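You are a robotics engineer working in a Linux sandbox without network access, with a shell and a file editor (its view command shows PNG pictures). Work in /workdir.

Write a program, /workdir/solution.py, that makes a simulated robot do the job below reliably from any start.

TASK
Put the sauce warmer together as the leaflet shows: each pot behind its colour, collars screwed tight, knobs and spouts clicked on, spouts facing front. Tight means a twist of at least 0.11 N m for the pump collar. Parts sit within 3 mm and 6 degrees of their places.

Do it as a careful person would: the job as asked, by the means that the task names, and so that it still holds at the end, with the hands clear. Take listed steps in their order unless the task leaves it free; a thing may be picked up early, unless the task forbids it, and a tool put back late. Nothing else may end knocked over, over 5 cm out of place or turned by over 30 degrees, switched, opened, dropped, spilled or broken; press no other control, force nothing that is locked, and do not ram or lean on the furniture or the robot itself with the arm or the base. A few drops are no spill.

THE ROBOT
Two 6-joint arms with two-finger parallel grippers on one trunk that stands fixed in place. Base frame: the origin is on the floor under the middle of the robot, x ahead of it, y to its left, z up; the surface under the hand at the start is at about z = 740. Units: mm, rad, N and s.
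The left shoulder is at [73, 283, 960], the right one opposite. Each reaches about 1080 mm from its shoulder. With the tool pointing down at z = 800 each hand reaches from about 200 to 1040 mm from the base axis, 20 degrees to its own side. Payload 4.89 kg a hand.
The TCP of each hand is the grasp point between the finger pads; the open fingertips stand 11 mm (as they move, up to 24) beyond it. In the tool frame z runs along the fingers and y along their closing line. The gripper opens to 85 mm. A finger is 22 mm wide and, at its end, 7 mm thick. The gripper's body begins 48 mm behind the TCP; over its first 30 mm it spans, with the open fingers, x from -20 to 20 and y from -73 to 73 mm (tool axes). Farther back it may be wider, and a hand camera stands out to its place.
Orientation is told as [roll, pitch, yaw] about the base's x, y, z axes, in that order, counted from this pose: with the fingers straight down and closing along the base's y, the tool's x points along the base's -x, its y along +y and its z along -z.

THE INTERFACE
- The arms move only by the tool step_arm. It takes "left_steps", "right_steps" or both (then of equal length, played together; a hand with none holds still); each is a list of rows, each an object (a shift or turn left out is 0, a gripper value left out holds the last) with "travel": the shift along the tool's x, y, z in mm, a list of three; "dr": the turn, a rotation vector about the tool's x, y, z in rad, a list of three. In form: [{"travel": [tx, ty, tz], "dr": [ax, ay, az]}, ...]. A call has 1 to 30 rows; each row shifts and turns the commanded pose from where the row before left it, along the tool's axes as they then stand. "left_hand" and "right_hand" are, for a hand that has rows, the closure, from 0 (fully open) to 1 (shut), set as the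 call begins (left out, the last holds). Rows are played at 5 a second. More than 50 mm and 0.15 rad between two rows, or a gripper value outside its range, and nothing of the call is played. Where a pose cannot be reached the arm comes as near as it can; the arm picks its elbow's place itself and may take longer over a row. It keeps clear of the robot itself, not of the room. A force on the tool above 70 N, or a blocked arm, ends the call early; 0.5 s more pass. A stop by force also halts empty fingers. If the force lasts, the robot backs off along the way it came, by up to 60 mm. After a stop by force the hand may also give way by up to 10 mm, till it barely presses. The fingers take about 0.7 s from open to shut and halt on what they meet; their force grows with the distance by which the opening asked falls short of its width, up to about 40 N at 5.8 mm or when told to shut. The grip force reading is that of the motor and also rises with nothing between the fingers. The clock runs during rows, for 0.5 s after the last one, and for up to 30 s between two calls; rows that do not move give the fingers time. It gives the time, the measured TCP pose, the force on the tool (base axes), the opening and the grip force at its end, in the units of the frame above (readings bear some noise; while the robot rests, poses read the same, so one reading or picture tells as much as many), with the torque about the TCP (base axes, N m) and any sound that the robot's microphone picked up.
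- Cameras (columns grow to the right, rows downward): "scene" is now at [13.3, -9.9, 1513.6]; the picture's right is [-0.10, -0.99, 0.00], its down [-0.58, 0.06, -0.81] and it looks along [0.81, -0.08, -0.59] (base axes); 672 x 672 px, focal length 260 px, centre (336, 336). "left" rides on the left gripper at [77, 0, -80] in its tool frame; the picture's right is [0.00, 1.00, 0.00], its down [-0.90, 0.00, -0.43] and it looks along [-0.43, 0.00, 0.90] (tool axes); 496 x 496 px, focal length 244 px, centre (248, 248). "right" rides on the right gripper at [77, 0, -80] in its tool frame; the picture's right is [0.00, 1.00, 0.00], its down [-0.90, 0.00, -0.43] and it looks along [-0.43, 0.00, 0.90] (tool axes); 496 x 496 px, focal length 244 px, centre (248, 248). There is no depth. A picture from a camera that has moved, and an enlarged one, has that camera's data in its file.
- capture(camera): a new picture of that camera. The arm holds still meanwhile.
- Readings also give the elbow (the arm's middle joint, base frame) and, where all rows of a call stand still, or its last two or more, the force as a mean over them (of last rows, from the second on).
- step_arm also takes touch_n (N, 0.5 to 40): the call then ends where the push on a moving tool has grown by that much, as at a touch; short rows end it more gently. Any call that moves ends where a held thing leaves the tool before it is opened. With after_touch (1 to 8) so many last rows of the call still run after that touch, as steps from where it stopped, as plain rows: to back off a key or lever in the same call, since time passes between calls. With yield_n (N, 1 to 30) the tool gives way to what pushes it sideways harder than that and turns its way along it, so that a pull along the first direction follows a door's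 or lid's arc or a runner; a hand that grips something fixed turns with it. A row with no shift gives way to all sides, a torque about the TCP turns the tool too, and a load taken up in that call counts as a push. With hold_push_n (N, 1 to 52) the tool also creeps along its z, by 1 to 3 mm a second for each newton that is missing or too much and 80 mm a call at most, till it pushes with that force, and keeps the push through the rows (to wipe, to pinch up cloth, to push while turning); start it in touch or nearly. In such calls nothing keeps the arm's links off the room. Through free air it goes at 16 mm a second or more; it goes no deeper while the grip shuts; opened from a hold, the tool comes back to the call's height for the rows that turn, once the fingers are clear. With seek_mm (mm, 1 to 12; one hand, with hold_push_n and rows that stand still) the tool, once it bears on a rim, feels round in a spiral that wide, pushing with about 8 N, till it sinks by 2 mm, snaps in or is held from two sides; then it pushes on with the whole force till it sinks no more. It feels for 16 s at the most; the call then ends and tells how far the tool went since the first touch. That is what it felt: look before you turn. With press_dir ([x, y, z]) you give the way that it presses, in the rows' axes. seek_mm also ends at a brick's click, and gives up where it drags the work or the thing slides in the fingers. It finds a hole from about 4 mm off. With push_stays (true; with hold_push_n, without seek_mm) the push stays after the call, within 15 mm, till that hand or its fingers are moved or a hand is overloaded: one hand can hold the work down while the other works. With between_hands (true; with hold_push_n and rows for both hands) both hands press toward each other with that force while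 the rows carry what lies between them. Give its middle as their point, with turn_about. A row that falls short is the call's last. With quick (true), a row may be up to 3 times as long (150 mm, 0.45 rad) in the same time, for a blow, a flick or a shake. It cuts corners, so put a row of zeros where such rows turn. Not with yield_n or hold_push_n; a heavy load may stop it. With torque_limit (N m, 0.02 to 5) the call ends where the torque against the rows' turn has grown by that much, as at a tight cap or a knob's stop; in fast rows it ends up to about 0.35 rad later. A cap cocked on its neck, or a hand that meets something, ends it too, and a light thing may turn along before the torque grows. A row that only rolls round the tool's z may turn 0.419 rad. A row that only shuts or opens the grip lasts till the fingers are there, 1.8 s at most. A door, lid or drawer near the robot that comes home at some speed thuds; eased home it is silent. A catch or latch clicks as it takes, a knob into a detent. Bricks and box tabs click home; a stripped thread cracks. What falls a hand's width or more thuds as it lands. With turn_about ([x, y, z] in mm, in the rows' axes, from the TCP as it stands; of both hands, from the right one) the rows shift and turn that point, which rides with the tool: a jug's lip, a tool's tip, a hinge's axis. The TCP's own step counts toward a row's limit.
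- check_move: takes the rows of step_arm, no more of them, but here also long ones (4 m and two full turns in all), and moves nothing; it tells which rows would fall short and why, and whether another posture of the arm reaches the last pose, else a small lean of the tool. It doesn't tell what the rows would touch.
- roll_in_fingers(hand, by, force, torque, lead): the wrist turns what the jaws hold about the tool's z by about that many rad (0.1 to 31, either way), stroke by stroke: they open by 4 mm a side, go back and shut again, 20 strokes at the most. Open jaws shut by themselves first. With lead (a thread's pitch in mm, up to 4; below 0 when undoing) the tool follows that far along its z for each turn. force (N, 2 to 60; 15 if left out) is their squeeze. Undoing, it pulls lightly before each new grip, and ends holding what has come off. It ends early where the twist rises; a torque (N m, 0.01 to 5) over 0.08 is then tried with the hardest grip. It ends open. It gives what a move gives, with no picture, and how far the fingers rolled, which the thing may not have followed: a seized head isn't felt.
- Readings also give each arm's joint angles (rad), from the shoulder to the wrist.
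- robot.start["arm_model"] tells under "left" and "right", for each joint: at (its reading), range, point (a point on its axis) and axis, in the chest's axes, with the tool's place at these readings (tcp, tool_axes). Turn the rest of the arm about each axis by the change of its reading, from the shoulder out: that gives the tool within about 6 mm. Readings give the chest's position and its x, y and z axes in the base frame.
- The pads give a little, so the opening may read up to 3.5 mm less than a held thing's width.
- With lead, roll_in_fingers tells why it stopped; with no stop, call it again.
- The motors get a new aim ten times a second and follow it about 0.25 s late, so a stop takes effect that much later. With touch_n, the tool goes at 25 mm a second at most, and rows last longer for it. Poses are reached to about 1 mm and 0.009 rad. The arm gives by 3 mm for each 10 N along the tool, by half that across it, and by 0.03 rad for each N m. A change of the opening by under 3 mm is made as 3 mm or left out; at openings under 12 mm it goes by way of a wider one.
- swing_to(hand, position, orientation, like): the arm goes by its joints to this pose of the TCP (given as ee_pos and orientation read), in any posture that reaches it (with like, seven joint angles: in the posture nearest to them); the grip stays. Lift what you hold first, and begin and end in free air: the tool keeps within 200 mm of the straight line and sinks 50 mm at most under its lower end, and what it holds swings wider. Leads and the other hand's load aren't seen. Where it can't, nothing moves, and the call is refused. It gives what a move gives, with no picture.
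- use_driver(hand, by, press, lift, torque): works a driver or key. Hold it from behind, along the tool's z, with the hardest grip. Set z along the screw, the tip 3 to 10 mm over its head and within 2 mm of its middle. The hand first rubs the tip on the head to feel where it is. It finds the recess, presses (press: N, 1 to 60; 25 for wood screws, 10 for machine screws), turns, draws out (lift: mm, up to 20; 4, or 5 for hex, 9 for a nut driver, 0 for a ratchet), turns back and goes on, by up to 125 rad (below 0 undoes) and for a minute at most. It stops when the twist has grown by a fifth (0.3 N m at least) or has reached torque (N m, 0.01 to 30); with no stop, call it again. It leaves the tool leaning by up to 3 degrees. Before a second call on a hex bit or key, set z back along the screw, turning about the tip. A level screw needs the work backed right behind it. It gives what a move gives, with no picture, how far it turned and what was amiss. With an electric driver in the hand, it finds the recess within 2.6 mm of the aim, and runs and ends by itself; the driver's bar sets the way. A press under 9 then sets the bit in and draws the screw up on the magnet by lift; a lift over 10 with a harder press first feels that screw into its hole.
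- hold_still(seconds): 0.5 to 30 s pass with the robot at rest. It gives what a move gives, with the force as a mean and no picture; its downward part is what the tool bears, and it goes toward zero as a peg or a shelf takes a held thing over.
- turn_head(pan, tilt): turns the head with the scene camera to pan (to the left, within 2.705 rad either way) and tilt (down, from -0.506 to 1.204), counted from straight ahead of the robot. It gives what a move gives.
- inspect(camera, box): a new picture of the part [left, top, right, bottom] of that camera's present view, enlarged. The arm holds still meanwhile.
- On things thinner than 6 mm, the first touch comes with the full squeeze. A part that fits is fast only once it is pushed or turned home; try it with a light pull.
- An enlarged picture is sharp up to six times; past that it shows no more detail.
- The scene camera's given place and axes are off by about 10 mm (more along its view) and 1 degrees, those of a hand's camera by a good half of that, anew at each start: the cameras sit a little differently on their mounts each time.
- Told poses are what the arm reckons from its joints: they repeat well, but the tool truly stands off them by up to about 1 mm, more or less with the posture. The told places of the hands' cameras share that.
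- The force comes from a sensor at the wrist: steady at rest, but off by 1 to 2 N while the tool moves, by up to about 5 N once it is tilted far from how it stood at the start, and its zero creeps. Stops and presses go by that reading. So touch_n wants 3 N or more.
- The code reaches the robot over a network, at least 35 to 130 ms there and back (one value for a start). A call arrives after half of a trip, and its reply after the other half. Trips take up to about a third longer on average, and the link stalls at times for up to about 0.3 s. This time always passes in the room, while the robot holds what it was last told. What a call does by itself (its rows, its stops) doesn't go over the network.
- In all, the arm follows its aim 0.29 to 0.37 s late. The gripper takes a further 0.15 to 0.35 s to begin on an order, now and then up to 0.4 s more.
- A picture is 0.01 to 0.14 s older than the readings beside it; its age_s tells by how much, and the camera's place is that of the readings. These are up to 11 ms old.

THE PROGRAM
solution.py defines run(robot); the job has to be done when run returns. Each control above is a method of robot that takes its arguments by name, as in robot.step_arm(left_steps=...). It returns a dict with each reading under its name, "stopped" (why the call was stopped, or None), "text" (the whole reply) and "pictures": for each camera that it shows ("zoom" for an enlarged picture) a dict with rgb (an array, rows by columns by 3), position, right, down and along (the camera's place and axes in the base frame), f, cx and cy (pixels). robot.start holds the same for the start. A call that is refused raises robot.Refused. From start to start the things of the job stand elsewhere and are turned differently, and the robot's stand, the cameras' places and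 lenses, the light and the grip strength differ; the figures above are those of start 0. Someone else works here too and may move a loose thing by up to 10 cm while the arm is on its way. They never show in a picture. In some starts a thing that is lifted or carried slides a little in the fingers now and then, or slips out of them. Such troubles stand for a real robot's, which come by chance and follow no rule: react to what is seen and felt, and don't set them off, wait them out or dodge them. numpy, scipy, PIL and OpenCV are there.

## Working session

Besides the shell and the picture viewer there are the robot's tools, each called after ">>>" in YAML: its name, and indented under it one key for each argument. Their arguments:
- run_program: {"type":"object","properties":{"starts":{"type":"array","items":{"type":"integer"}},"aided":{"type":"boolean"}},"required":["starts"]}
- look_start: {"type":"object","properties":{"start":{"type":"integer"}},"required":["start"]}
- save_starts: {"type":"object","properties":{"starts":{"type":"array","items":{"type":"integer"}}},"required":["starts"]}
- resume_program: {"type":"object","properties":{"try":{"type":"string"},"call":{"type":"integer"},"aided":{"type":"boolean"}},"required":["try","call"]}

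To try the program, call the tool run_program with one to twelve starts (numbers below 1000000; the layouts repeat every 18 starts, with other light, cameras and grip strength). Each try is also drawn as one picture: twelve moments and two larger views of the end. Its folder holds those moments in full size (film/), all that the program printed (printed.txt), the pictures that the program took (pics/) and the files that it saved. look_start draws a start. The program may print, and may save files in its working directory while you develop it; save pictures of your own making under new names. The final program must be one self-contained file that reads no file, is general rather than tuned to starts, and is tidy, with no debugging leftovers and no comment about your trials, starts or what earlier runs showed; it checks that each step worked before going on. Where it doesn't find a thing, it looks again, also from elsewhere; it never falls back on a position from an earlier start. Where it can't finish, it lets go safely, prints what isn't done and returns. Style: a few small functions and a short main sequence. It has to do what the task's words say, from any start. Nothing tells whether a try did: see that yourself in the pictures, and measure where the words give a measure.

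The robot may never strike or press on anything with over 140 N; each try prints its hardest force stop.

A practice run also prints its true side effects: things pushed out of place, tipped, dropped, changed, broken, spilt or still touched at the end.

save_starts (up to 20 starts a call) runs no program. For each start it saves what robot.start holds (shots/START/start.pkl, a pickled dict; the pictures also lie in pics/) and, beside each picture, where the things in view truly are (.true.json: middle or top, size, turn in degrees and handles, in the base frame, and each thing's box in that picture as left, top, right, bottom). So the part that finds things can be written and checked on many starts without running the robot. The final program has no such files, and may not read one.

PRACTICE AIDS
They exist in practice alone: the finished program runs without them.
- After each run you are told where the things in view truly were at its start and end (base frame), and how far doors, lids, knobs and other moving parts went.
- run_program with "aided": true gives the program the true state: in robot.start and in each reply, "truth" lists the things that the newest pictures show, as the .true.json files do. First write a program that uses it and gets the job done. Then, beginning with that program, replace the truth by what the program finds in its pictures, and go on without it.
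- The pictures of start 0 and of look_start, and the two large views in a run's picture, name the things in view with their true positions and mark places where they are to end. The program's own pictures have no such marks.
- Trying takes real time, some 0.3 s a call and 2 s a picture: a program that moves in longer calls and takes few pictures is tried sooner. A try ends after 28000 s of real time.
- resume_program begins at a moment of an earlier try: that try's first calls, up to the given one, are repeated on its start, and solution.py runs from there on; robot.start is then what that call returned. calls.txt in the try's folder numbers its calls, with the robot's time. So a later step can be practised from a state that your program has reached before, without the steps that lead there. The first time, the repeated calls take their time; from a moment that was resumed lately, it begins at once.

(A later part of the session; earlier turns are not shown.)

View /workdir/dev/m.png

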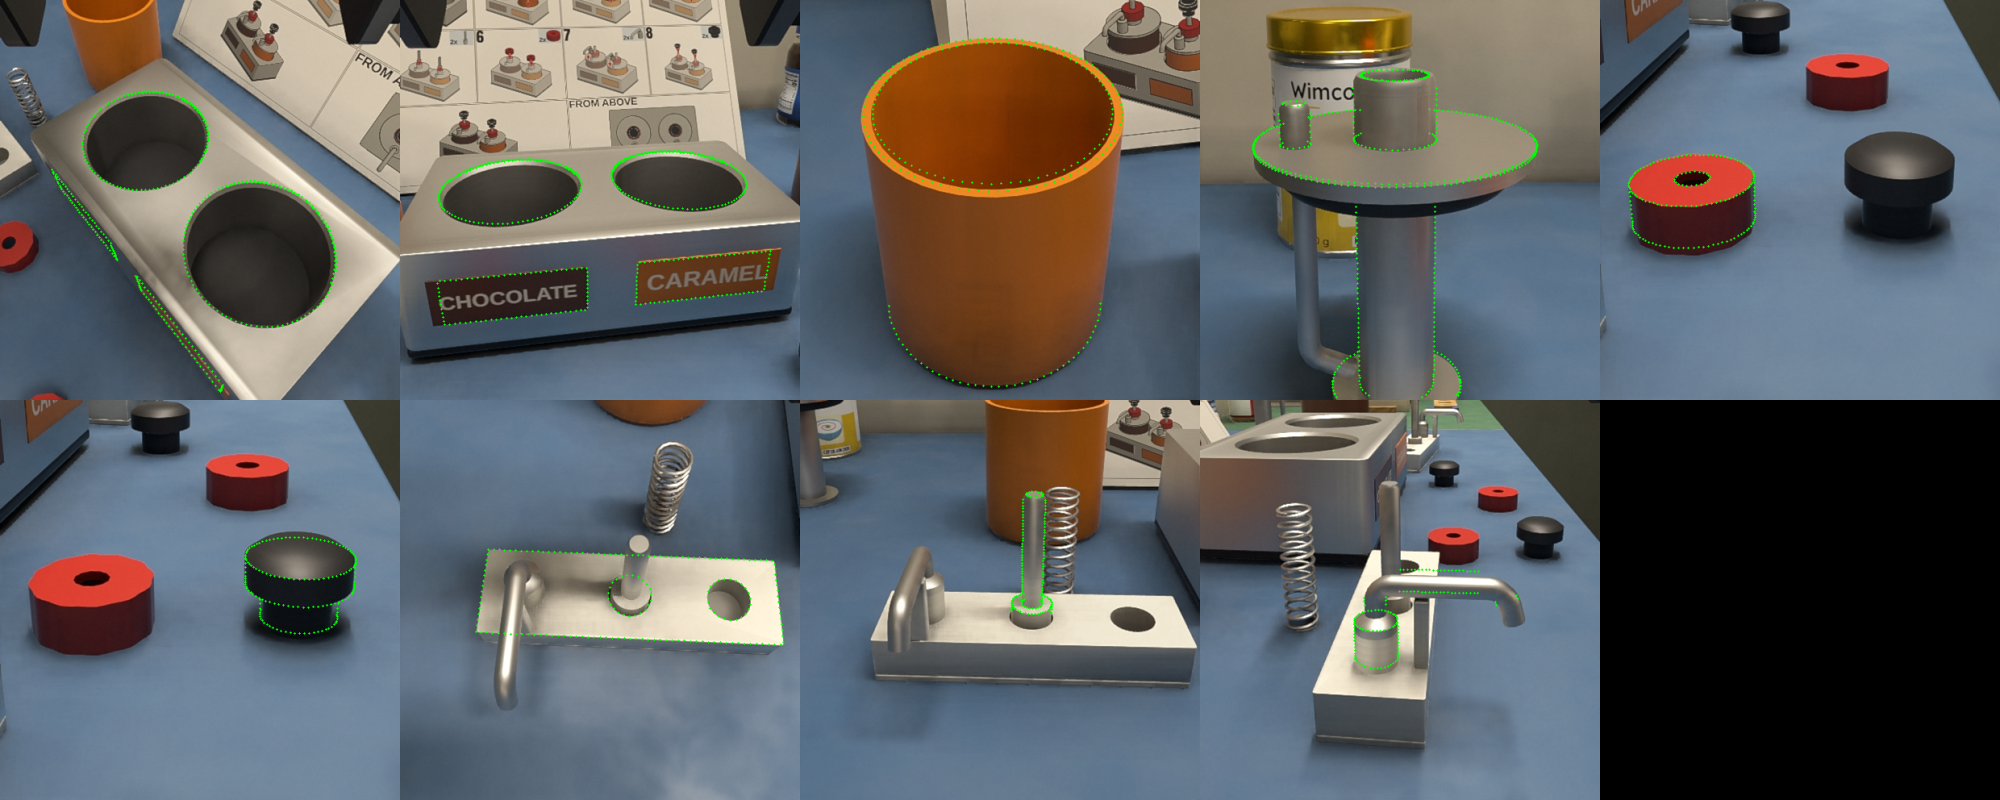

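```bash
cd /workdir && ls -la . dev src runs && cat src/a_head.py src/b_shapes.py src/c_vision.py
```

```text
.:
total 44
drwxr-xr-x  8 agent agent 4096 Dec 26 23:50 .
drwxr-xr-x 22 root  root  4096 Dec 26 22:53 ..
drwxr-xr-x  2 agent agent 4096 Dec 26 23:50 dev
drwxr-xr-x  2 agent agent 4096 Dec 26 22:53 pics
drwxr-xr-x 20 agent agent 4096 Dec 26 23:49 runs
drwxr-xr-x 20 agent agent 4096 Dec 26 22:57 shots
-rw-r--r--  1 agent agent 8425 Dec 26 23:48 solution.py
drwxr-xr-x  2 agent agent 4096 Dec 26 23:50 src
drwxr-xr-x  3 agent agent 4096 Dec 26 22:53 start0

dev:
total 6580
drwxr-xr-x 2 agent agent    4096 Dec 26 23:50 .
drwxr-xr-x 8 agent agent    4096 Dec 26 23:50 ..
-rw-r--r-- 1 agent agent 5011382 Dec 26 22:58 all.png
-rw-r--r-- 1 agent agent    7474 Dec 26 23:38 base.py
-rw-r--r-- 1 agent agent    1558 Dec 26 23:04 cal0.py
-rw-r--r-- 1 agent agent     871 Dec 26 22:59 e1.py
-rw-r--r-- 1 agent agent     859 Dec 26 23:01 e2.py
-rw-r--r-- 1 agent agent    1620 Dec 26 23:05 e3.py
-rw-r--r-- 1 agent agent    2011 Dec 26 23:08 e4.py
-rw-r--r-- 1 agent agent    1415 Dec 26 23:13 e5.py
-rw-r--r-- 1 agent agent    1589 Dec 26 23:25 e6.py
-rw-r--r-- 1 agent agent    2122 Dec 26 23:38 e7.py
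-rw-r--r-- 1 agent agent    1854 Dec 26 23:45 e8.py
-rw-r--r-- 1 agent agent     951 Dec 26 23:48 e9.py
-rw-r--r-- 1 agent agent    4622 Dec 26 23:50 geo.py
-rw-r--r-- 1 agent agent    1309 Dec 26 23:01 kin0.py
-rwxr-xr-x 1 agent agent     233 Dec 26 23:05 last.sh
-rw-r--r-- 1 agent agent 1642207 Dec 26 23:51 m.png
-rw-r--r-- 1 agent agent     849 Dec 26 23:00 mont.py

runs:
total 80
drwxr-xr-x 20 agent agent 4096 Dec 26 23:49 .
drwxr-xr-x  8 agent agent 4096 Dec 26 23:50 ..
drwxr-xr-x  4 agent agent 4096 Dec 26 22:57 002_start0
drwxr-xr-x  4 agent agent 4096 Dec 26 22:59 003_start0
drwxr-xr-x  4 agent agent 4096 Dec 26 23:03 004_start0
drwxr-xr-x  4 agent agent 4096 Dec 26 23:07 005_start0
drwxr-xr-x  4 agent agent 4096 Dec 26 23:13 006_start0
drwxr-xr-x  4 agent agent 4096 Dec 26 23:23 007_start0
drwxr-xr-x  4 agent agent 4096 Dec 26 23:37 008_start0
drwxr-xr-x  4 agent agent 4096 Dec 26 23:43 009_start0
drwxr-xr-x  4 agent agent 4096 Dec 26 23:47 010_start0
drwxr-xr-x  4 agent agent 4096 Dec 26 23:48 011_start18
drwxr-xr-x  4 agent agent 4096 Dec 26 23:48 011_start19
drwxr-xr-x  4 agent agent 4096 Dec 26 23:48 011_start20
drwxr-xr-x  4 agent agent 4096 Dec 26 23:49 011_start21
drwxr-xr-x  4 agent agent 4096 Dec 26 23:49 011_start22
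drwxr-xr-x  4 agent agent 4096 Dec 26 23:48 011_start23
drwxr-xr-x  4 agent agent 4096 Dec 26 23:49 011_start24
drwxr-xr-x  4 agent agent 4096 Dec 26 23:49 011_start25
drwxr-xr-x  4 agent agent 4096 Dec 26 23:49 011_start26

src:
total 24
drwxr-xr-x 2 agent agent 4096 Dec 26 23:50 .
drwxr-xr-x 8 agent agent 4096 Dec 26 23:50 ..
-rw-r--r-- 1 agent agent 1643 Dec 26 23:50 a_head.py
-rw-r--r-- 1 agent agent 1559 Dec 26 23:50 b_shapes.py
-rw-r--r-- 1 agent agent 6936 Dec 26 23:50 c_vision.py
"""Puts the sauce warmer together: pots, pump bodies, springs, plungers, collars, spouts, knobs."""
from dataclasses import dataclass, field
from itertools import product

import cv2
import numpy as np
from scipy.spatial.transform import Rotation

TABLE = 740.0
UP = np.array([0.0, 0.0, 1.0])


class Trouble(Exception):
    """A step did not work."""


# ---------------------------------------------------------------- poses (4 x 4 matrices)

def frame(position=(0, 0, 0), turn=(0, 0, 0)):
    pose = np.eye(4)
    pose[:3, :3] = Rotation.from_rotvec(turn).as_matrix()
    pose[:3, 3] = position
    return pose


def upright(x, y, z=TABLE, yaw=0.0):
    return frame((x, y, z), (0, 0, yaw))


def apply(pose, points):
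    return np.asarray(points, float) @ pose[:3, :3].T + pose[:3, 3]


def inv(pose):
    return np.linalg.inv(pose)


def shifted(pose, by):
    return frame(by) @ pose


def raised(pose, by):
    return shifted(pose, by * UP)


def spun(pose, centre, angle):
    """The pose turned about the vertical through centre."""
    return upright(*centre[:2], 0, angle) @ upright(-centre[0], -centre[1], 0) @ pose


def yaw_of(pose):
    return np.arctan2(pose[1, 0] - pose[0, 1], pose[0, 0] + pose[1, 1])


def lean_of(pose):
    return np.arccos(np.clip(pose[2, 2], -1, 1))


def turn_of(pose):
    return Rotation.from_matrix(pose[:3, :3]).as_rotvec()


def apart(a, b):
    """Distance on the level between two poses."""
    return np.hypot(*(a[:2, 3] - b[:2, 3]))


def wrap(angle):
    return (angle + np.pi) % (2 * np.pi) - np.pi


def unit(v):
    return v / np.maximum(np.linalg.norm(v, axis=-1, keepdims=True), 1e-9)


# ---------------------------------------------------------------- shapes (mm, foot at the origin, front toward -x)

@dataclass
class Shape:
    """Solids (which hide what lies behind them) and the edges that show in a picture."""
    middle: tuple = (0, 0, 0)
    step: float = 2.0
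    drums: list = field(default_factory=list)   # x, y, radius, low, high
    boxes: list = field(default_factory=list)   # low corner, high corner
    rings: list = field(default_factory=list)   # x, y, radius, z
    lines: list = field(default_factory=list)   # points
    tubes: list = field(default_factory=list)   # points, radius

    def drum(self, radius, low, high, x=0.0, y=0.0, bevel=0.0):
        self.drums.append((x, y, radius - bevel, low, high))
        self.rings += [(x, y, radius, low), (x, y, radius - bevel, high)]
        self.tubes.append(([(x, y, low), (x, y, high - bevel)], radius))
        return self


def circle(x, y, radius, z):
    angles = np.linspace(0, 2 * np.pi, 145)
    return np.c_[x + radius * np.cos(angles), y + radius * np.sin(angles), np.full(145, z)]


def resample(line, step):
    """Evenly spaced points on a line of points, and the line's direction at each."""
    line = np.asarray(line, float)
    legs = np.diff(line, axis=0)
    ends = np.r_[0, np.cumsum(np.linalg.norm(legs, axis=1))]
    count = max(2, int(ends[-1] / step))
    at = (np.arange(count) + 0.5) * ends[-1] / count
    leg = np.searchsorted(ends, at) - 1
    tangents = unit(legs[leg])
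    return line[leg] + (at - ends[leg])[:, None] * tangents, tangents


# ---------------------------------------------------------------- seeing

class View:
    """A picture and its camera, corrected by the camera's mounting error."""

    def __init__(self, picture, mount):
        self.told = np.eye(4)
        self.told[:3] = np.array([picture[k] for k in ("right", "down", "along", "position")]).T
        self.told[:3, :3] = Rotation.from_matrix(self.told[:3, :3]).as_matrix()
        self.camera = self.told @ mount
        self.f = picture["f"]
        self.centre = np.array([picture["cx"], picture["cy"]]) - 0.5
        self.rgb = picture["rgb"].astype(np.float32)
        self.image = cv2.GaussianBlur(np.sqrt(self.rgb + 10), (0, 0), 0.8)
        self.blockers = []

    @property
    def eye(self):
        return self.camera[:3, 3]

    def project(self, points):
        local = (points - self.eye) @ self.camera[:3, :3]
        return self.centre + self.f * local[..., :2] / np.maximum(local[..., 2:], 1)

    def scale(self, points):
        """Pixels for each mm at these points."""
        return self.f / np.maximum((points - self.eye) @ self.camera[:3, 2], 1)

    def shows(self, pixels, margin=3):
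        return ((pixels > margin) & (pixels < np.array(self.rgb.shape[1::-1]) - margin)).all(-1)

    def normals(self, points, tangents):
        along = unit(self.project(points + 0.05 * tangents) - self.project(points))
        return along[..., ::-1] * [1, -1]


def sample(image, pixels):
    pixels = pixels.astype(np.float32)
    return cv2.remap(image, pixels[..., 0], pixels[..., 1], cv2.INTER_LINEAR, borderMode=cv2.BORDER_REPLICATE)


def hidden(shape, eye, points):
    """Which points the shape's solids hide from the eye (all in the shape's frame)."""
    rays = eye - points
    rays = np.where(np.abs(rays) < 1e-6, 1e-6, rays)
    result = np.zeros(len(points), bool)
    for x, y, radius, low, high in shape.drums:
        offset, flat = points[:, :2] - (x, y), (rays[:, :2] ** 2).sum(1)
        middle = -(offset * rays[:, :2]).sum(1) / flat
        half = np.sqrt(np.maximum(middle ** 2 - ((offset ** 2).sum(1) - (radius - 0.3) ** 2) / flat, 0))
        ends = (np.array([[low + 0.3], [high - 0.3]]) - points[:, 2]) / rays[:, 2]
        result |= (np.maximum(middle - half, ends.min(0)).clip(0) < np.minimum(middle + half, ends.max(0)).clip(None, 1))
    for low, high in shape.boxes:
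        ends = (np.array([np.add(low, 0.3), np.subtract(high, 0.3)])[:, None] - points) / rays
        result |= ends.min(0).max(1).clip(0) < ends.max(0).min(1).clip(None, 1)
    return result


def outline(shape, eye, step):
    """Points on the edges that the eye sees, and their directions (all in the shape's frame)."""
    curves = [circle(*ring) for ring in shape.rings] + list(shape.lines)
    for line, radius in shape.tubes:
        line = resample(line, step)[0]
        side = radius * unit(np.cross(np.gradient(line, axis=0), eye - line))
        curves += [line + side, line - side]
    points, tangents = (np.concatenate(part) for part in zip(*(resample(curve, step) for curve in curves)))
    seen = ~hidden(shape, eye, points)
    return points[seen], tangents[seen]


def visible_edges(view, shape, pose, step):
    points, tangents = outline(shape, apply(inv(pose), view.eye), step)
    points, tangents = apply(pose, points), tangents @ pose[:3, :3].T
    seen = view.shows(view.project(points))
    for other, place in view.blockers:
        seen &= ~hidden(other, apply(inv(place), view.eye), apply(inv(place), points))
    return points[seen], tangents[seen]


def match_edges(view, shape, pose, reach):
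    """For each outline point: the way to the picture's edge (mm, within reach), its normal and its weight."""
    points, tangents = visible_edges(view, shape, pose, shape.step)
    if len(points) < 12:
        return points[:0], points[:0], np.zeros(0), np.zeros(0)
    pixels, normals, scale = view.project(points), view.normals(points, tangents), view.scale(points)
    span = max(3, int(np.ceil(reach * np.median(scale))))
    offsets = np.arange(-span - 2, span + 3)
    across = pixels[:, None] + offsets[:, None] * normals[:, None]
    along = normals[:, None, ::-1] * [1, -1]
    profile = sum(sample(view.image, across + k * along) for k in (-3, -1.5, 0, 1.5, 3)) / 5
    slope = np.linalg.norm(profile[:, 2:] - profile[:, :-2], axis=2)
    before, peak, after = slope[:, :-2], slope[:, 1:-1], slope[:, 2:]
    strength = peak / (peak + 0.35) * ((peak >= before) & (peak >= after))
    best = (strength * np.exp(-0.7 * (offsets[2:-2] / span) ** 2)).argmax(1)
    before, peak, after, strength = (a[np.arange(len(best)), best] for a in (before, peak, after, strength))
    gap = best - span + np.clip(0.5 * (after - before) / np.maximum(2 * peak - before - after, 1e-6), -0.5, 0.5)
    ways = unit(np.cross(tangents, points - view.eye))
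    gain = ((view.project(points + 0.1 * ways) - pixels) * normals).sum(1) * 10
    return points, ways, gap / gain, strength ** 2


def fit(views, shape, guess, slack, reach=3.0, mount_slack=None):
    """Fits the shape's outline to the pictures. slack says how far the pose may be from the guess (three
    shifts and three turns, in the guess's axes); with mount_slack the camera's mounting is fitted too.
    Returns the pose and the share of the outline that lies on edges."""
    pivot = guess @ frame(shape.middle)
    prior = 1 / np.square(np.r_[slack, np.full(6, 1e-9) if mount_slack is None else mount_slack] + 1e-9)
    cameras, change, pose = [view.camera for view in views], np.zeros(12), guess
    finest = np.median([1.2 / view.scale(pivot[:3, 3]) for view in views]).clip(0.25)
    for reach in np.r_[np.geomspace(max(reach, 2 * finest), 2 * finest, 7), 2 * finest]:
        rows, gaps, weights = [], [], []
        for view in views:
            points, ways, gap, weight = match_edges(view, shape, pose, reach)
            own = [ways, np.cross(points - apply(pose, shape.middle), ways)]
            cam = [-ways, -np.cross(points - view.eye, ways)]
            rows.append(np.hstack([a @ guess[:3, :3] for a in own] + [a @ view.camera[:3, :3] for a in cam]))
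            gaps.append(gap)
            weights.append(weight)
        rows, gaps, weights = np.vstack(rows), np.concatenate(gaps), np.concatenate(weights)
        if not len(gaps):
            return guess, 0.0
        step = np.zeros(12)
        for width in (reach, reach / 2, reach / 3):
            trust = weights / (1 + ((gaps - rows @ step) / width) ** 2) ** 2 / (4 * finest * reach)
            step = np.linalg.solve(rows.T * trust @ rows + np.diag(prior), rows.T @ (trust * gaps) - prior * change)
        change += step
        pose = pivot @ frame(change[:3], change[3:6]) @ frame(-np.array(shape.middle))
        for view, camera in zip(views, cameras):
            view.camera = camera @ frame(change[6:9], change[9:])
    return pose, float(np.mean((np.abs(gaps - rows @ step) < 1.2 * finest) & (weights > 0.1)))
```

```bash
cd /workdir && cat dev/base.py dev/geo.py dev/last.sh
```

```text
import numpy as np, cv2, pickle, time
from scipy.spatial.transform import Rotation as Rot
DOWN = np.diag([-1.0, 1.0, -1.0])
def rot(roll=0,pitch=0,yaw=0): return Rot.from_euler('xyz',[roll,pitch,yaw]).as_matrix()@DOWN
def brief(r,side):
    keys=['time_s',side+'_ee_pos',side+'_orientation',side+'_contact_force',side+'_moment',side+'_opening',side+'_gripper_force']
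    extra=[l for l in r['text'].split('\n') if not l.startswith(('left_','right_','chest','time_s','head pan'))]
    return ' '.join(str(r.get(k)) for k in keys)+f" stopped={r['stopped']} {extra} pics={list(r.get('pictures',{}))}"
class Arm:
    def __init__(s,robot,side):
        s.robot=robot; s.side=side; s.read(robot.start)
    def read(s,r):
        s.r=r; s.pos=np.array(r[s.side+'_ee_pos'],float); s.R=rot(*r[s.side+'_orientation']); s.opening=r[s.side+'_opening']
        s.force=np.array(r[s.side+'_contact_force'])
    def rows(s,path,step=45,turn=0.14):
        p,R=s.pos,s.R; rows=[]
        for (p1,R1) in path:
            p1=np.array(p1,float); R1=R if R1 is None else R1
            rv=Rot.from_matrix(R.T@R1).as_rotvec()
            n=max(1,int(np.ceil(max(np.linalg.norm(p1-p)/step,np.linalg.norm(rv)/turn))))
            for i in range(n):
                Ri=R@Rot.from_rotvec(rv*i/n).as_matrix()
                rows.append({'travel':(Ri.T@(p1-p)/n).tolist(),'dr':(rv/n).tolist()})
            p,R=p1,R1
        return rows
    def play(s,rows,tag='',**kw):
        for i in range(0,len(rows),30):
            r=s.robot.step_arm(**{s.side+'_steps':rows[i:i+30]},**kw); s.read(r)
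            if r['stopped']: break
        log(s.side[0],tag,brief(r,s.side)); return r
    def go(s,p,R=None,step=45,turn=0.14,**kw):
        return s.play(s.rows([(p,R)],step,turn),f'go{np.round(p,1).tolist()}',**kw)
    def path(s,path,step=45,**kw):
        return s.play(s.rows(path,step),'path',**kw)
    def grip(s,width,n=1):
        return s.play([{'travel':[0,0,0]}]*n,f'grip{width}',**{s.side+'_hand':float(np.clip(1-width/85,0,1))})
    def cam(s):
        al=s.R@np.array([-0.43,0,0.9028]); return s.pos+s.R@np.array([77,0,-80.]), s.R@np.array([0,1.,0]), s.R@np.array([-0.9028,0,-0.43]), al
    def zoom(s,P,size):
        c,r,d,a=s.cam(); v=np.array(P,float)-c; z=v@a
        u,w=248+243.7*(v@r)/z,248+243.7*(v@d)/z; h=size/2*243.7/z
        u=np.clip(u,h,496-h); w=np.clip(w,h,496-h)
        return s.robot.inspect(camera=s.side,box=[int(u-h),int(w-h),int(u+h),int(w+h)])['pictures']['zoom']
    def view(s,P,R,dist):
        al=R@np.array([-0.3,0,0.954]); c=np.array(P,float)-al*dist
        return c-R@np.array([77,0,-80.]),R
def things(r,name): return [t for t in r['truth'] if t['name']==name]
def log(*a):
    with open('log.txt','a') as f: print(*a,file=f)
Z=np.array([0,0,1.0])
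def posture(side,p,R):
    sg=1 if side=='left' else -1
    z=R[:,2]; w=np.asarray(p,float)-242*z-np.array([60,420*sg,960]); r=np.hypot(w[0],w[1])
    h=np.arctan2(w[1],w[0])+sg*np.arcsin(min(1,134/r)); n=np.array([-np.sin(h),np.cos(h),0]); a=np.cross(z,n); a/=np.linalg.norm(a)
    w1=w-100*a
    return np.hypot(w1[0]*np.cos(h)+w1[1]*np.sin(h),w1[2]), np.arctan2(-np.cross(a,-R[:,0])@z,-a@R[:,0]), h
def head(side,p): return np.arctan2(p[1]-(420 if side=='left' else -420),p[0]-60)
def tip(w): return -32.8+np.sqrt(57.15**2-(w/2-5.5)**2)
def tilted(yaw,t): return rot(0,-t,yaw)
def truth(robot,name,near,cam='scene'):
    r=robot.capture(camera=cam)
    ts=[t for t in r['truth'] if t['name']==name]
    t=min(ts,key=lambda t:np.hypot(t['centre'][0]-near[0],t['centre'][1]-near[1])); log('  truth',t); return t
def szoom(robot,P,size):
    p=robot.start['pictures']['scene']; v=np.array(P,float)-p['position']; z=v@p['along']
    u,w=p['cx']+p['f']*(v@p['right'])/z,p['cy']+p['f']*(v@p['down'])/z; h=size/2*p['f']/z
    r=robot.inspect(camera='scene',box=[int(u-h),int(w-h),int(u+h),int(w+h)])
    return r
PARK={'left':[450,560,1050],'right':[450,-560,1050]}
def down(A,dz,**kw):
    return A.go(A.pos-dz*Z,A.R,step=kw.pop('step',5),**kw)
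def T(robot,name,P,size=200):
    r=szoom(robot,P,size); ts=[t for t in r['truth'] if name in t['name']]
    if not ts: log('  no truth',name); return None
    t=min(ts,key=lambda t:np.linalg.norm(np.array(t['centre'])-P)); log('  T',name,t['centre'],t['yaw'],t['tilt'],t['foot_top_z']); return np.array(t['centre'])
def brief(r,side):
    keys=[side+'_ee_pos',side+'_contact_force',side+'_opening']
    extra=[l[:230] for l in r['text'].split('\n') if not l.startswith(('left_','right_','chest','time_s','head pan','left joints','right joints'))]
    return ' '.join(str(r.get(k)) for k in keys)+f" m{r[side+'_moment'][2]} {'; '.join(extra).split('; the commanded')[0].replace('the force on the tool changed by as much as was asked','TOUCH')}"
def quiet(A,path,step=45):
    rows=A.rows(path,step)
    for i in range(0,len(rows),30):
        r=A.robot.step_arm(**{A.side+'_steps':rows[i:i+30]}); A.read(r)
        if r['stopped'] or 'short' in r['text']: log('!!',brief(r,A.side))
def pick(A,tipP,R0,w,wo,lift):
    g=np.array(tipP,float)-tip(w)*R0[:,2]
    A.robot.step_arm(**{A.side+'_steps':[{}],A.side+'_hand':1-wo/85})
    quiet(A,[(np.r_[A.pos[:2],max(A.pos[2],960)],A.R),(np.r_[g[:2]-R0[:2,2]*60,max(960,g[2]+80)],R0),(g+50*Z,R0)]); 
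    A.go(g,R0,step=10,touch_n=6); A.grip(0); quiet(A,[(g+lift*Z,R0)],20)
    return g
def still(A,n=3,**kw): return A.play([{'travel':[0,0,0]}]*n,'still'+str(kw),**kw)
SCENE={'position':np.array([13.3,-9.9,1513.6]),'right':np.array([-0.0996,-0.995,0.0]),'down':np.array([-0.5833,0.0584,-0.8101]),'along':np.array([0.8061,-0.0807,-0.5862]),'f':259.5,'cx':336,'cy':336}
def szoom(robot,P,size):
    p=SCENE; v=np.array(P,float)-p['position']; z=v@p['along']
    u,w=p['cx']+p['f']*(v@p['right'])/z,p['cy']+p['f']*(v@p['down'])/z; h=size/2*p['f']/z
    return robot.inspect(camera='scene',box=[int(u-h),int(w-h),int(u+h),int(w+h)])
def HT(A,names,P):
    r=A.robot.capture(camera=A.side)
    for name in names:
        ts=[t for t in r['truth'] if name in t['name']]
        if not ts: continue
        t=min(ts,key=lambda t:np.linalg.norm(np.array(t['centre'])-P)); log('  T',name,t['centre'],t['yaw'],t['tilt'],t['foot_top_z'],{k:v for k,v in t.items() if k not in('name','centre','size','yaw','tilt','foot_top_z')})
def RZ(a): return Rot.from_rotvec([0,0,a]).as_matrix()
def relrows(p,R,path):
    rows=[]
    for p1,R1 in path:
        rows.append({'travel':(R.T@(p1-p)).tolist(),'dr':Rot.from_matrix(R.T@R1).as_rotvec().tolist()}); p,R=p1,R1
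    return rows
def arc(A,g,R,C,a,dz0,dz,tag,per=0.14,**kw):
    n=max(1,int(np.ceil(abs(a)/per))); path=[(g+dz0*Z,R)] if dz0 else []
    for i in range(1,n+1):
        Q=RZ(a*i/n); path.append((C+Q@(g-C)+(dz0+dz*i/n)*Z,Q@R))
    rows=relrows(g,R,path)
    if per>0.15:
        rows=[{'travel':[0,0,r['travel'][2]],'dr':[0,0,r['dr'][2]]} for r in rows]
    A.play(rows,tag,**kw); return path[-1]
def mom(A):
    r=A.robot.hold_still(seconds=1); A.read(r); log('   hold',r[A.side+'_contact_force'],r[A.side+'_moment'],r[A.side+'_orientation'],r[A.side+'_ee_pos'])
def brief(r,side):
    keys=[side+'_ee_pos',side+'_contact_force',side+'_opening']
    extra=[l[:260] for l in r['text'].split('\n') if not l.startswith(('left_','right_','chest','time_s','head pan','left joints','right joints','stops so'))]
    return ' '.join(str(r.get(k)) for k in keys)+f" {'; '.join(extra).split('; the commanded')[0].replace('the force on the tool changed by as much as was asked','TOUCH')}"
import sys,pickle
exec(''.join(open('/workdir/src/'+f).read() for f in ['a_head.py','b_shapes.py','c_vision.py']))
sys.path.insert(0,'/workdir/dev'); from mont import mont
from scipy.optimize import least_squares
np.set_printoptions(precision=2,suppress=True,linewidth=200)
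D=pickle.load(open('/workdir/runs/010_start0/data.pkl','rb'))
def rect(x,y0,y1,z0,z1): return [(x,y0,z0),(x,y1,z0),(x,y1,z1),(x,y0,z1),(x,y0,z0)]
def housing(d=58,ro=50,ri=47.5,zc=77.5,xl=-68.3,lw=43,z0=25,z1=57,dl=58):
    s=Shape((0,0,70),3,boxes=[((-68,-125,0),(68,125,zc))])
    for y in(-1,1):
        s.rings+=[(0,y*d,ro,80)]; s.lines+=[rect(xl,y*dl-lw,y*dl+lw,z0,z1), circle(0,y*d,ri,zc)[np.r_[-30:-1,0:30]]]
    return s
def pot(r=45,ri=41.5): 
    s=Shape((0,0,80),3).drum(r,0,100); s.rings.append((0,0,ri,100)); return s
def body(rl=48,zl0=94,zl1=99,rn=13.5,bv=0.8,rb=11,xn=-35,rp=5,zp=114,bp=1,rf=23,zf=3,rbar=13.5,zt=122):
    s=Shape((0,0,105),2).drum(rl,zl0,zl1).drum(rn,zl1,zt,bevel=bv).drum(rp,zl1,zp,x=xn,bevel=bp).drum(rf,0,zf).drum(rbar,zf,86); s.rings.append((0,0,rb,zt)); s.drums.append((0,0,40,86,94)); return s
def collar(r=19.2,rh=5.6,h=16):
    s=Shape((0,0,12),1.5).drum(r,0,h); s.rings.append((0,0,rh,h)); return s
def knob(rs=11,z0=13,z1=22,r=17): return Shape((0,0,18),1.5).drum(rs,0,z0).drum(r,z0,z1)
def plunger(r=10,z1=25,rr=5,bv=1,zt=85):
    s=Shape((0,0,50),1.5).drum(r,19,z1).drum(rr,z1,zt,bevel=bv); s.rings.pop(0); return s
def spout(r=9,z1=19,rt=4.5,zt=37.5,xe=-55,ze=26,xb=-46,zb=30):
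    s=Shape((-15,0,25),1.5).drum(r,0,z1); s.tubes+=[([(0,0,23),(0,0,zb)],rt),([(-9,0,zt),(xb+2,0,zt)],rt),([(xe+1.8,0,ze+5),(xe,0,ze)],rt)]; return s
def block(a=22,b=75,h=24,d=52,r=11):
    s=Shape((0,0,24),3,boxes=[((-a,-b,0),(a,b,h))]); s.lines.append([(-a,-b,h),(a,-b,h),(a,b,h),(-a,b,h),(-a,-b,h)]); s.rings+=[(0,0,r,h),(0,-d,r,h)]; return s
def draw(v,shape,pose,col=(0,255,0),im=None,k=1):
    if im is None: im=cv2.resize(v.rgb[...,::-1].astype('u1'),None,fx=k,fy=k,interpolation=cv2.INTER_CUBIC)
    for u in v.project(visible_edges(v,shape,pose,shape.step)[0]): cv2.circle(im,tuple(np.round((u+.5)*k-.5).astype(int)),1,col,-1)
    return im
def tune(views,make,pose,names,free,reach=3,mount=False):
    import inspect
    p={k:v.default for k,v in inspect.signature(make).parameters.items()}
    for rc in [reach,reach*.6,reach*.4,.7,.5,.5]:
        pose,q=fit(views,make(**p),pose,free,rc,mount_slack=[3,3,3,.01,.01,.01] if mount else None)
        obs=[]
        for v in views:
            P,W,g,w=match_edges(v,make(**p),pose,rc); obs.append((v,v.project(P+W*g[:,None]),w,v.scale(P)))
        from scipy.spatial import cKDTree
        def res(x):
            s=make(**{**p,**dict(zip(names,x[6:]))}); ps=pose@frame(x[:3]*(np.array(free[:3])>0),x[3:6]/100*(np.array(free[3:])>0)); out=[]
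            for v,u,w,sc in obs:
                if not len(u): continue
                P,T=visible_edges(v,s,ps,0.5); U=v.project(P); N=v.normals(P,T); i=cKDTree(U).query(u)[1]
                out.append(((u-U[i])*N[i]).sum(1)/sc*np.sqrt(w))
            return np.r_[np.concatenate(out),(x-x0)*.05]
        x0=np.r_[np.zeros(6),[p[n] for n in names]]
        r=least_squares(lambda d:res(x0+d-1),np.ones(len(x0)),loss='cauchy',f_scale=rc/4,diff_step=.02,max_nfev=6); x=x0+r.x-1
        p.update(zip(names,x[6:])); pose=pose@frame(x[:3]*(np.array(free[:3])>0),x[3:6]/100*(np.array(free[3:])>0))
    print(make.__name__,{n:round(float(p[n]),2) for n in names},pose[:3,3],round(np.degrees(yaw_of(pose)),1),round(q,2))
    return make(**p),pose
if __name__=='__main__':
    M=frame([-1.65,-3.01,-0.6],np.array([.28,1.67,-3.46])/1000); ims=[]
    V=lambda n:[View(d['pic'],M) for d in D if d['name']==n and d['side']=='left']
    vs=V('housing'); s,p=tune(vs,housing,upright(811,67,740,np.radians(-3)),'d ro ri zc xl lw z0 z1 dl'.split(),[5,5,2,0,0,.05],5,True)
    M=inv(vs[0].told)@vs[0].camera; print(M[:3,3],turn_of(M)*1000); ims+=[draw(v,s,p) for v in vs[2:4]]
    z=p[2,3]
    for nm,mk,ps,names,k in [('pot',pot,upright(895,273,z),'r ri',1),('body',body,upright(955,479,z,np.radians(-79)),'rl zl0 zl1 rn bv rb xn rp zp bp rf zf rbar zt',1),
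        ('knob',collar,upright(692,165,z),'r rh h',0),('knob',knob,upright(628,160,z),'rs z0 z1 r',0),('block',block,upright(729,293,z,np.radians(-3)),'a b h d r',2),
        ('block',plunger,upright(729,293,z+4),'r z1 rr bv zt',1),('block',spout,upright(731.5,345,z+24,np.radians(-3)),'r z1 rt zt xe',0)]:
        vs=V(nm); s,p=tune(vs,mk,ps,names.split(),[3,3,0 if mk is not pot else 2,0,0,.05],2.5); ims.append(draw(vs[k],s,p))
    mont(ims,'/workdir/dev/m.png',5,400,True)
#!/bin/bash
d=$(ls -d /workdir/runs/* | tail -1); echo $d
sed -e "s/\"\(left\|right\) joints allow[^\"]*\"//; s/stopped=None//; s/pics=\[\]//; s/np.float64//g; s/'size': \[[^]]*\], //g; s/'name': //g; s/\[\] //; s/, /,/g" $d/log.txt
```

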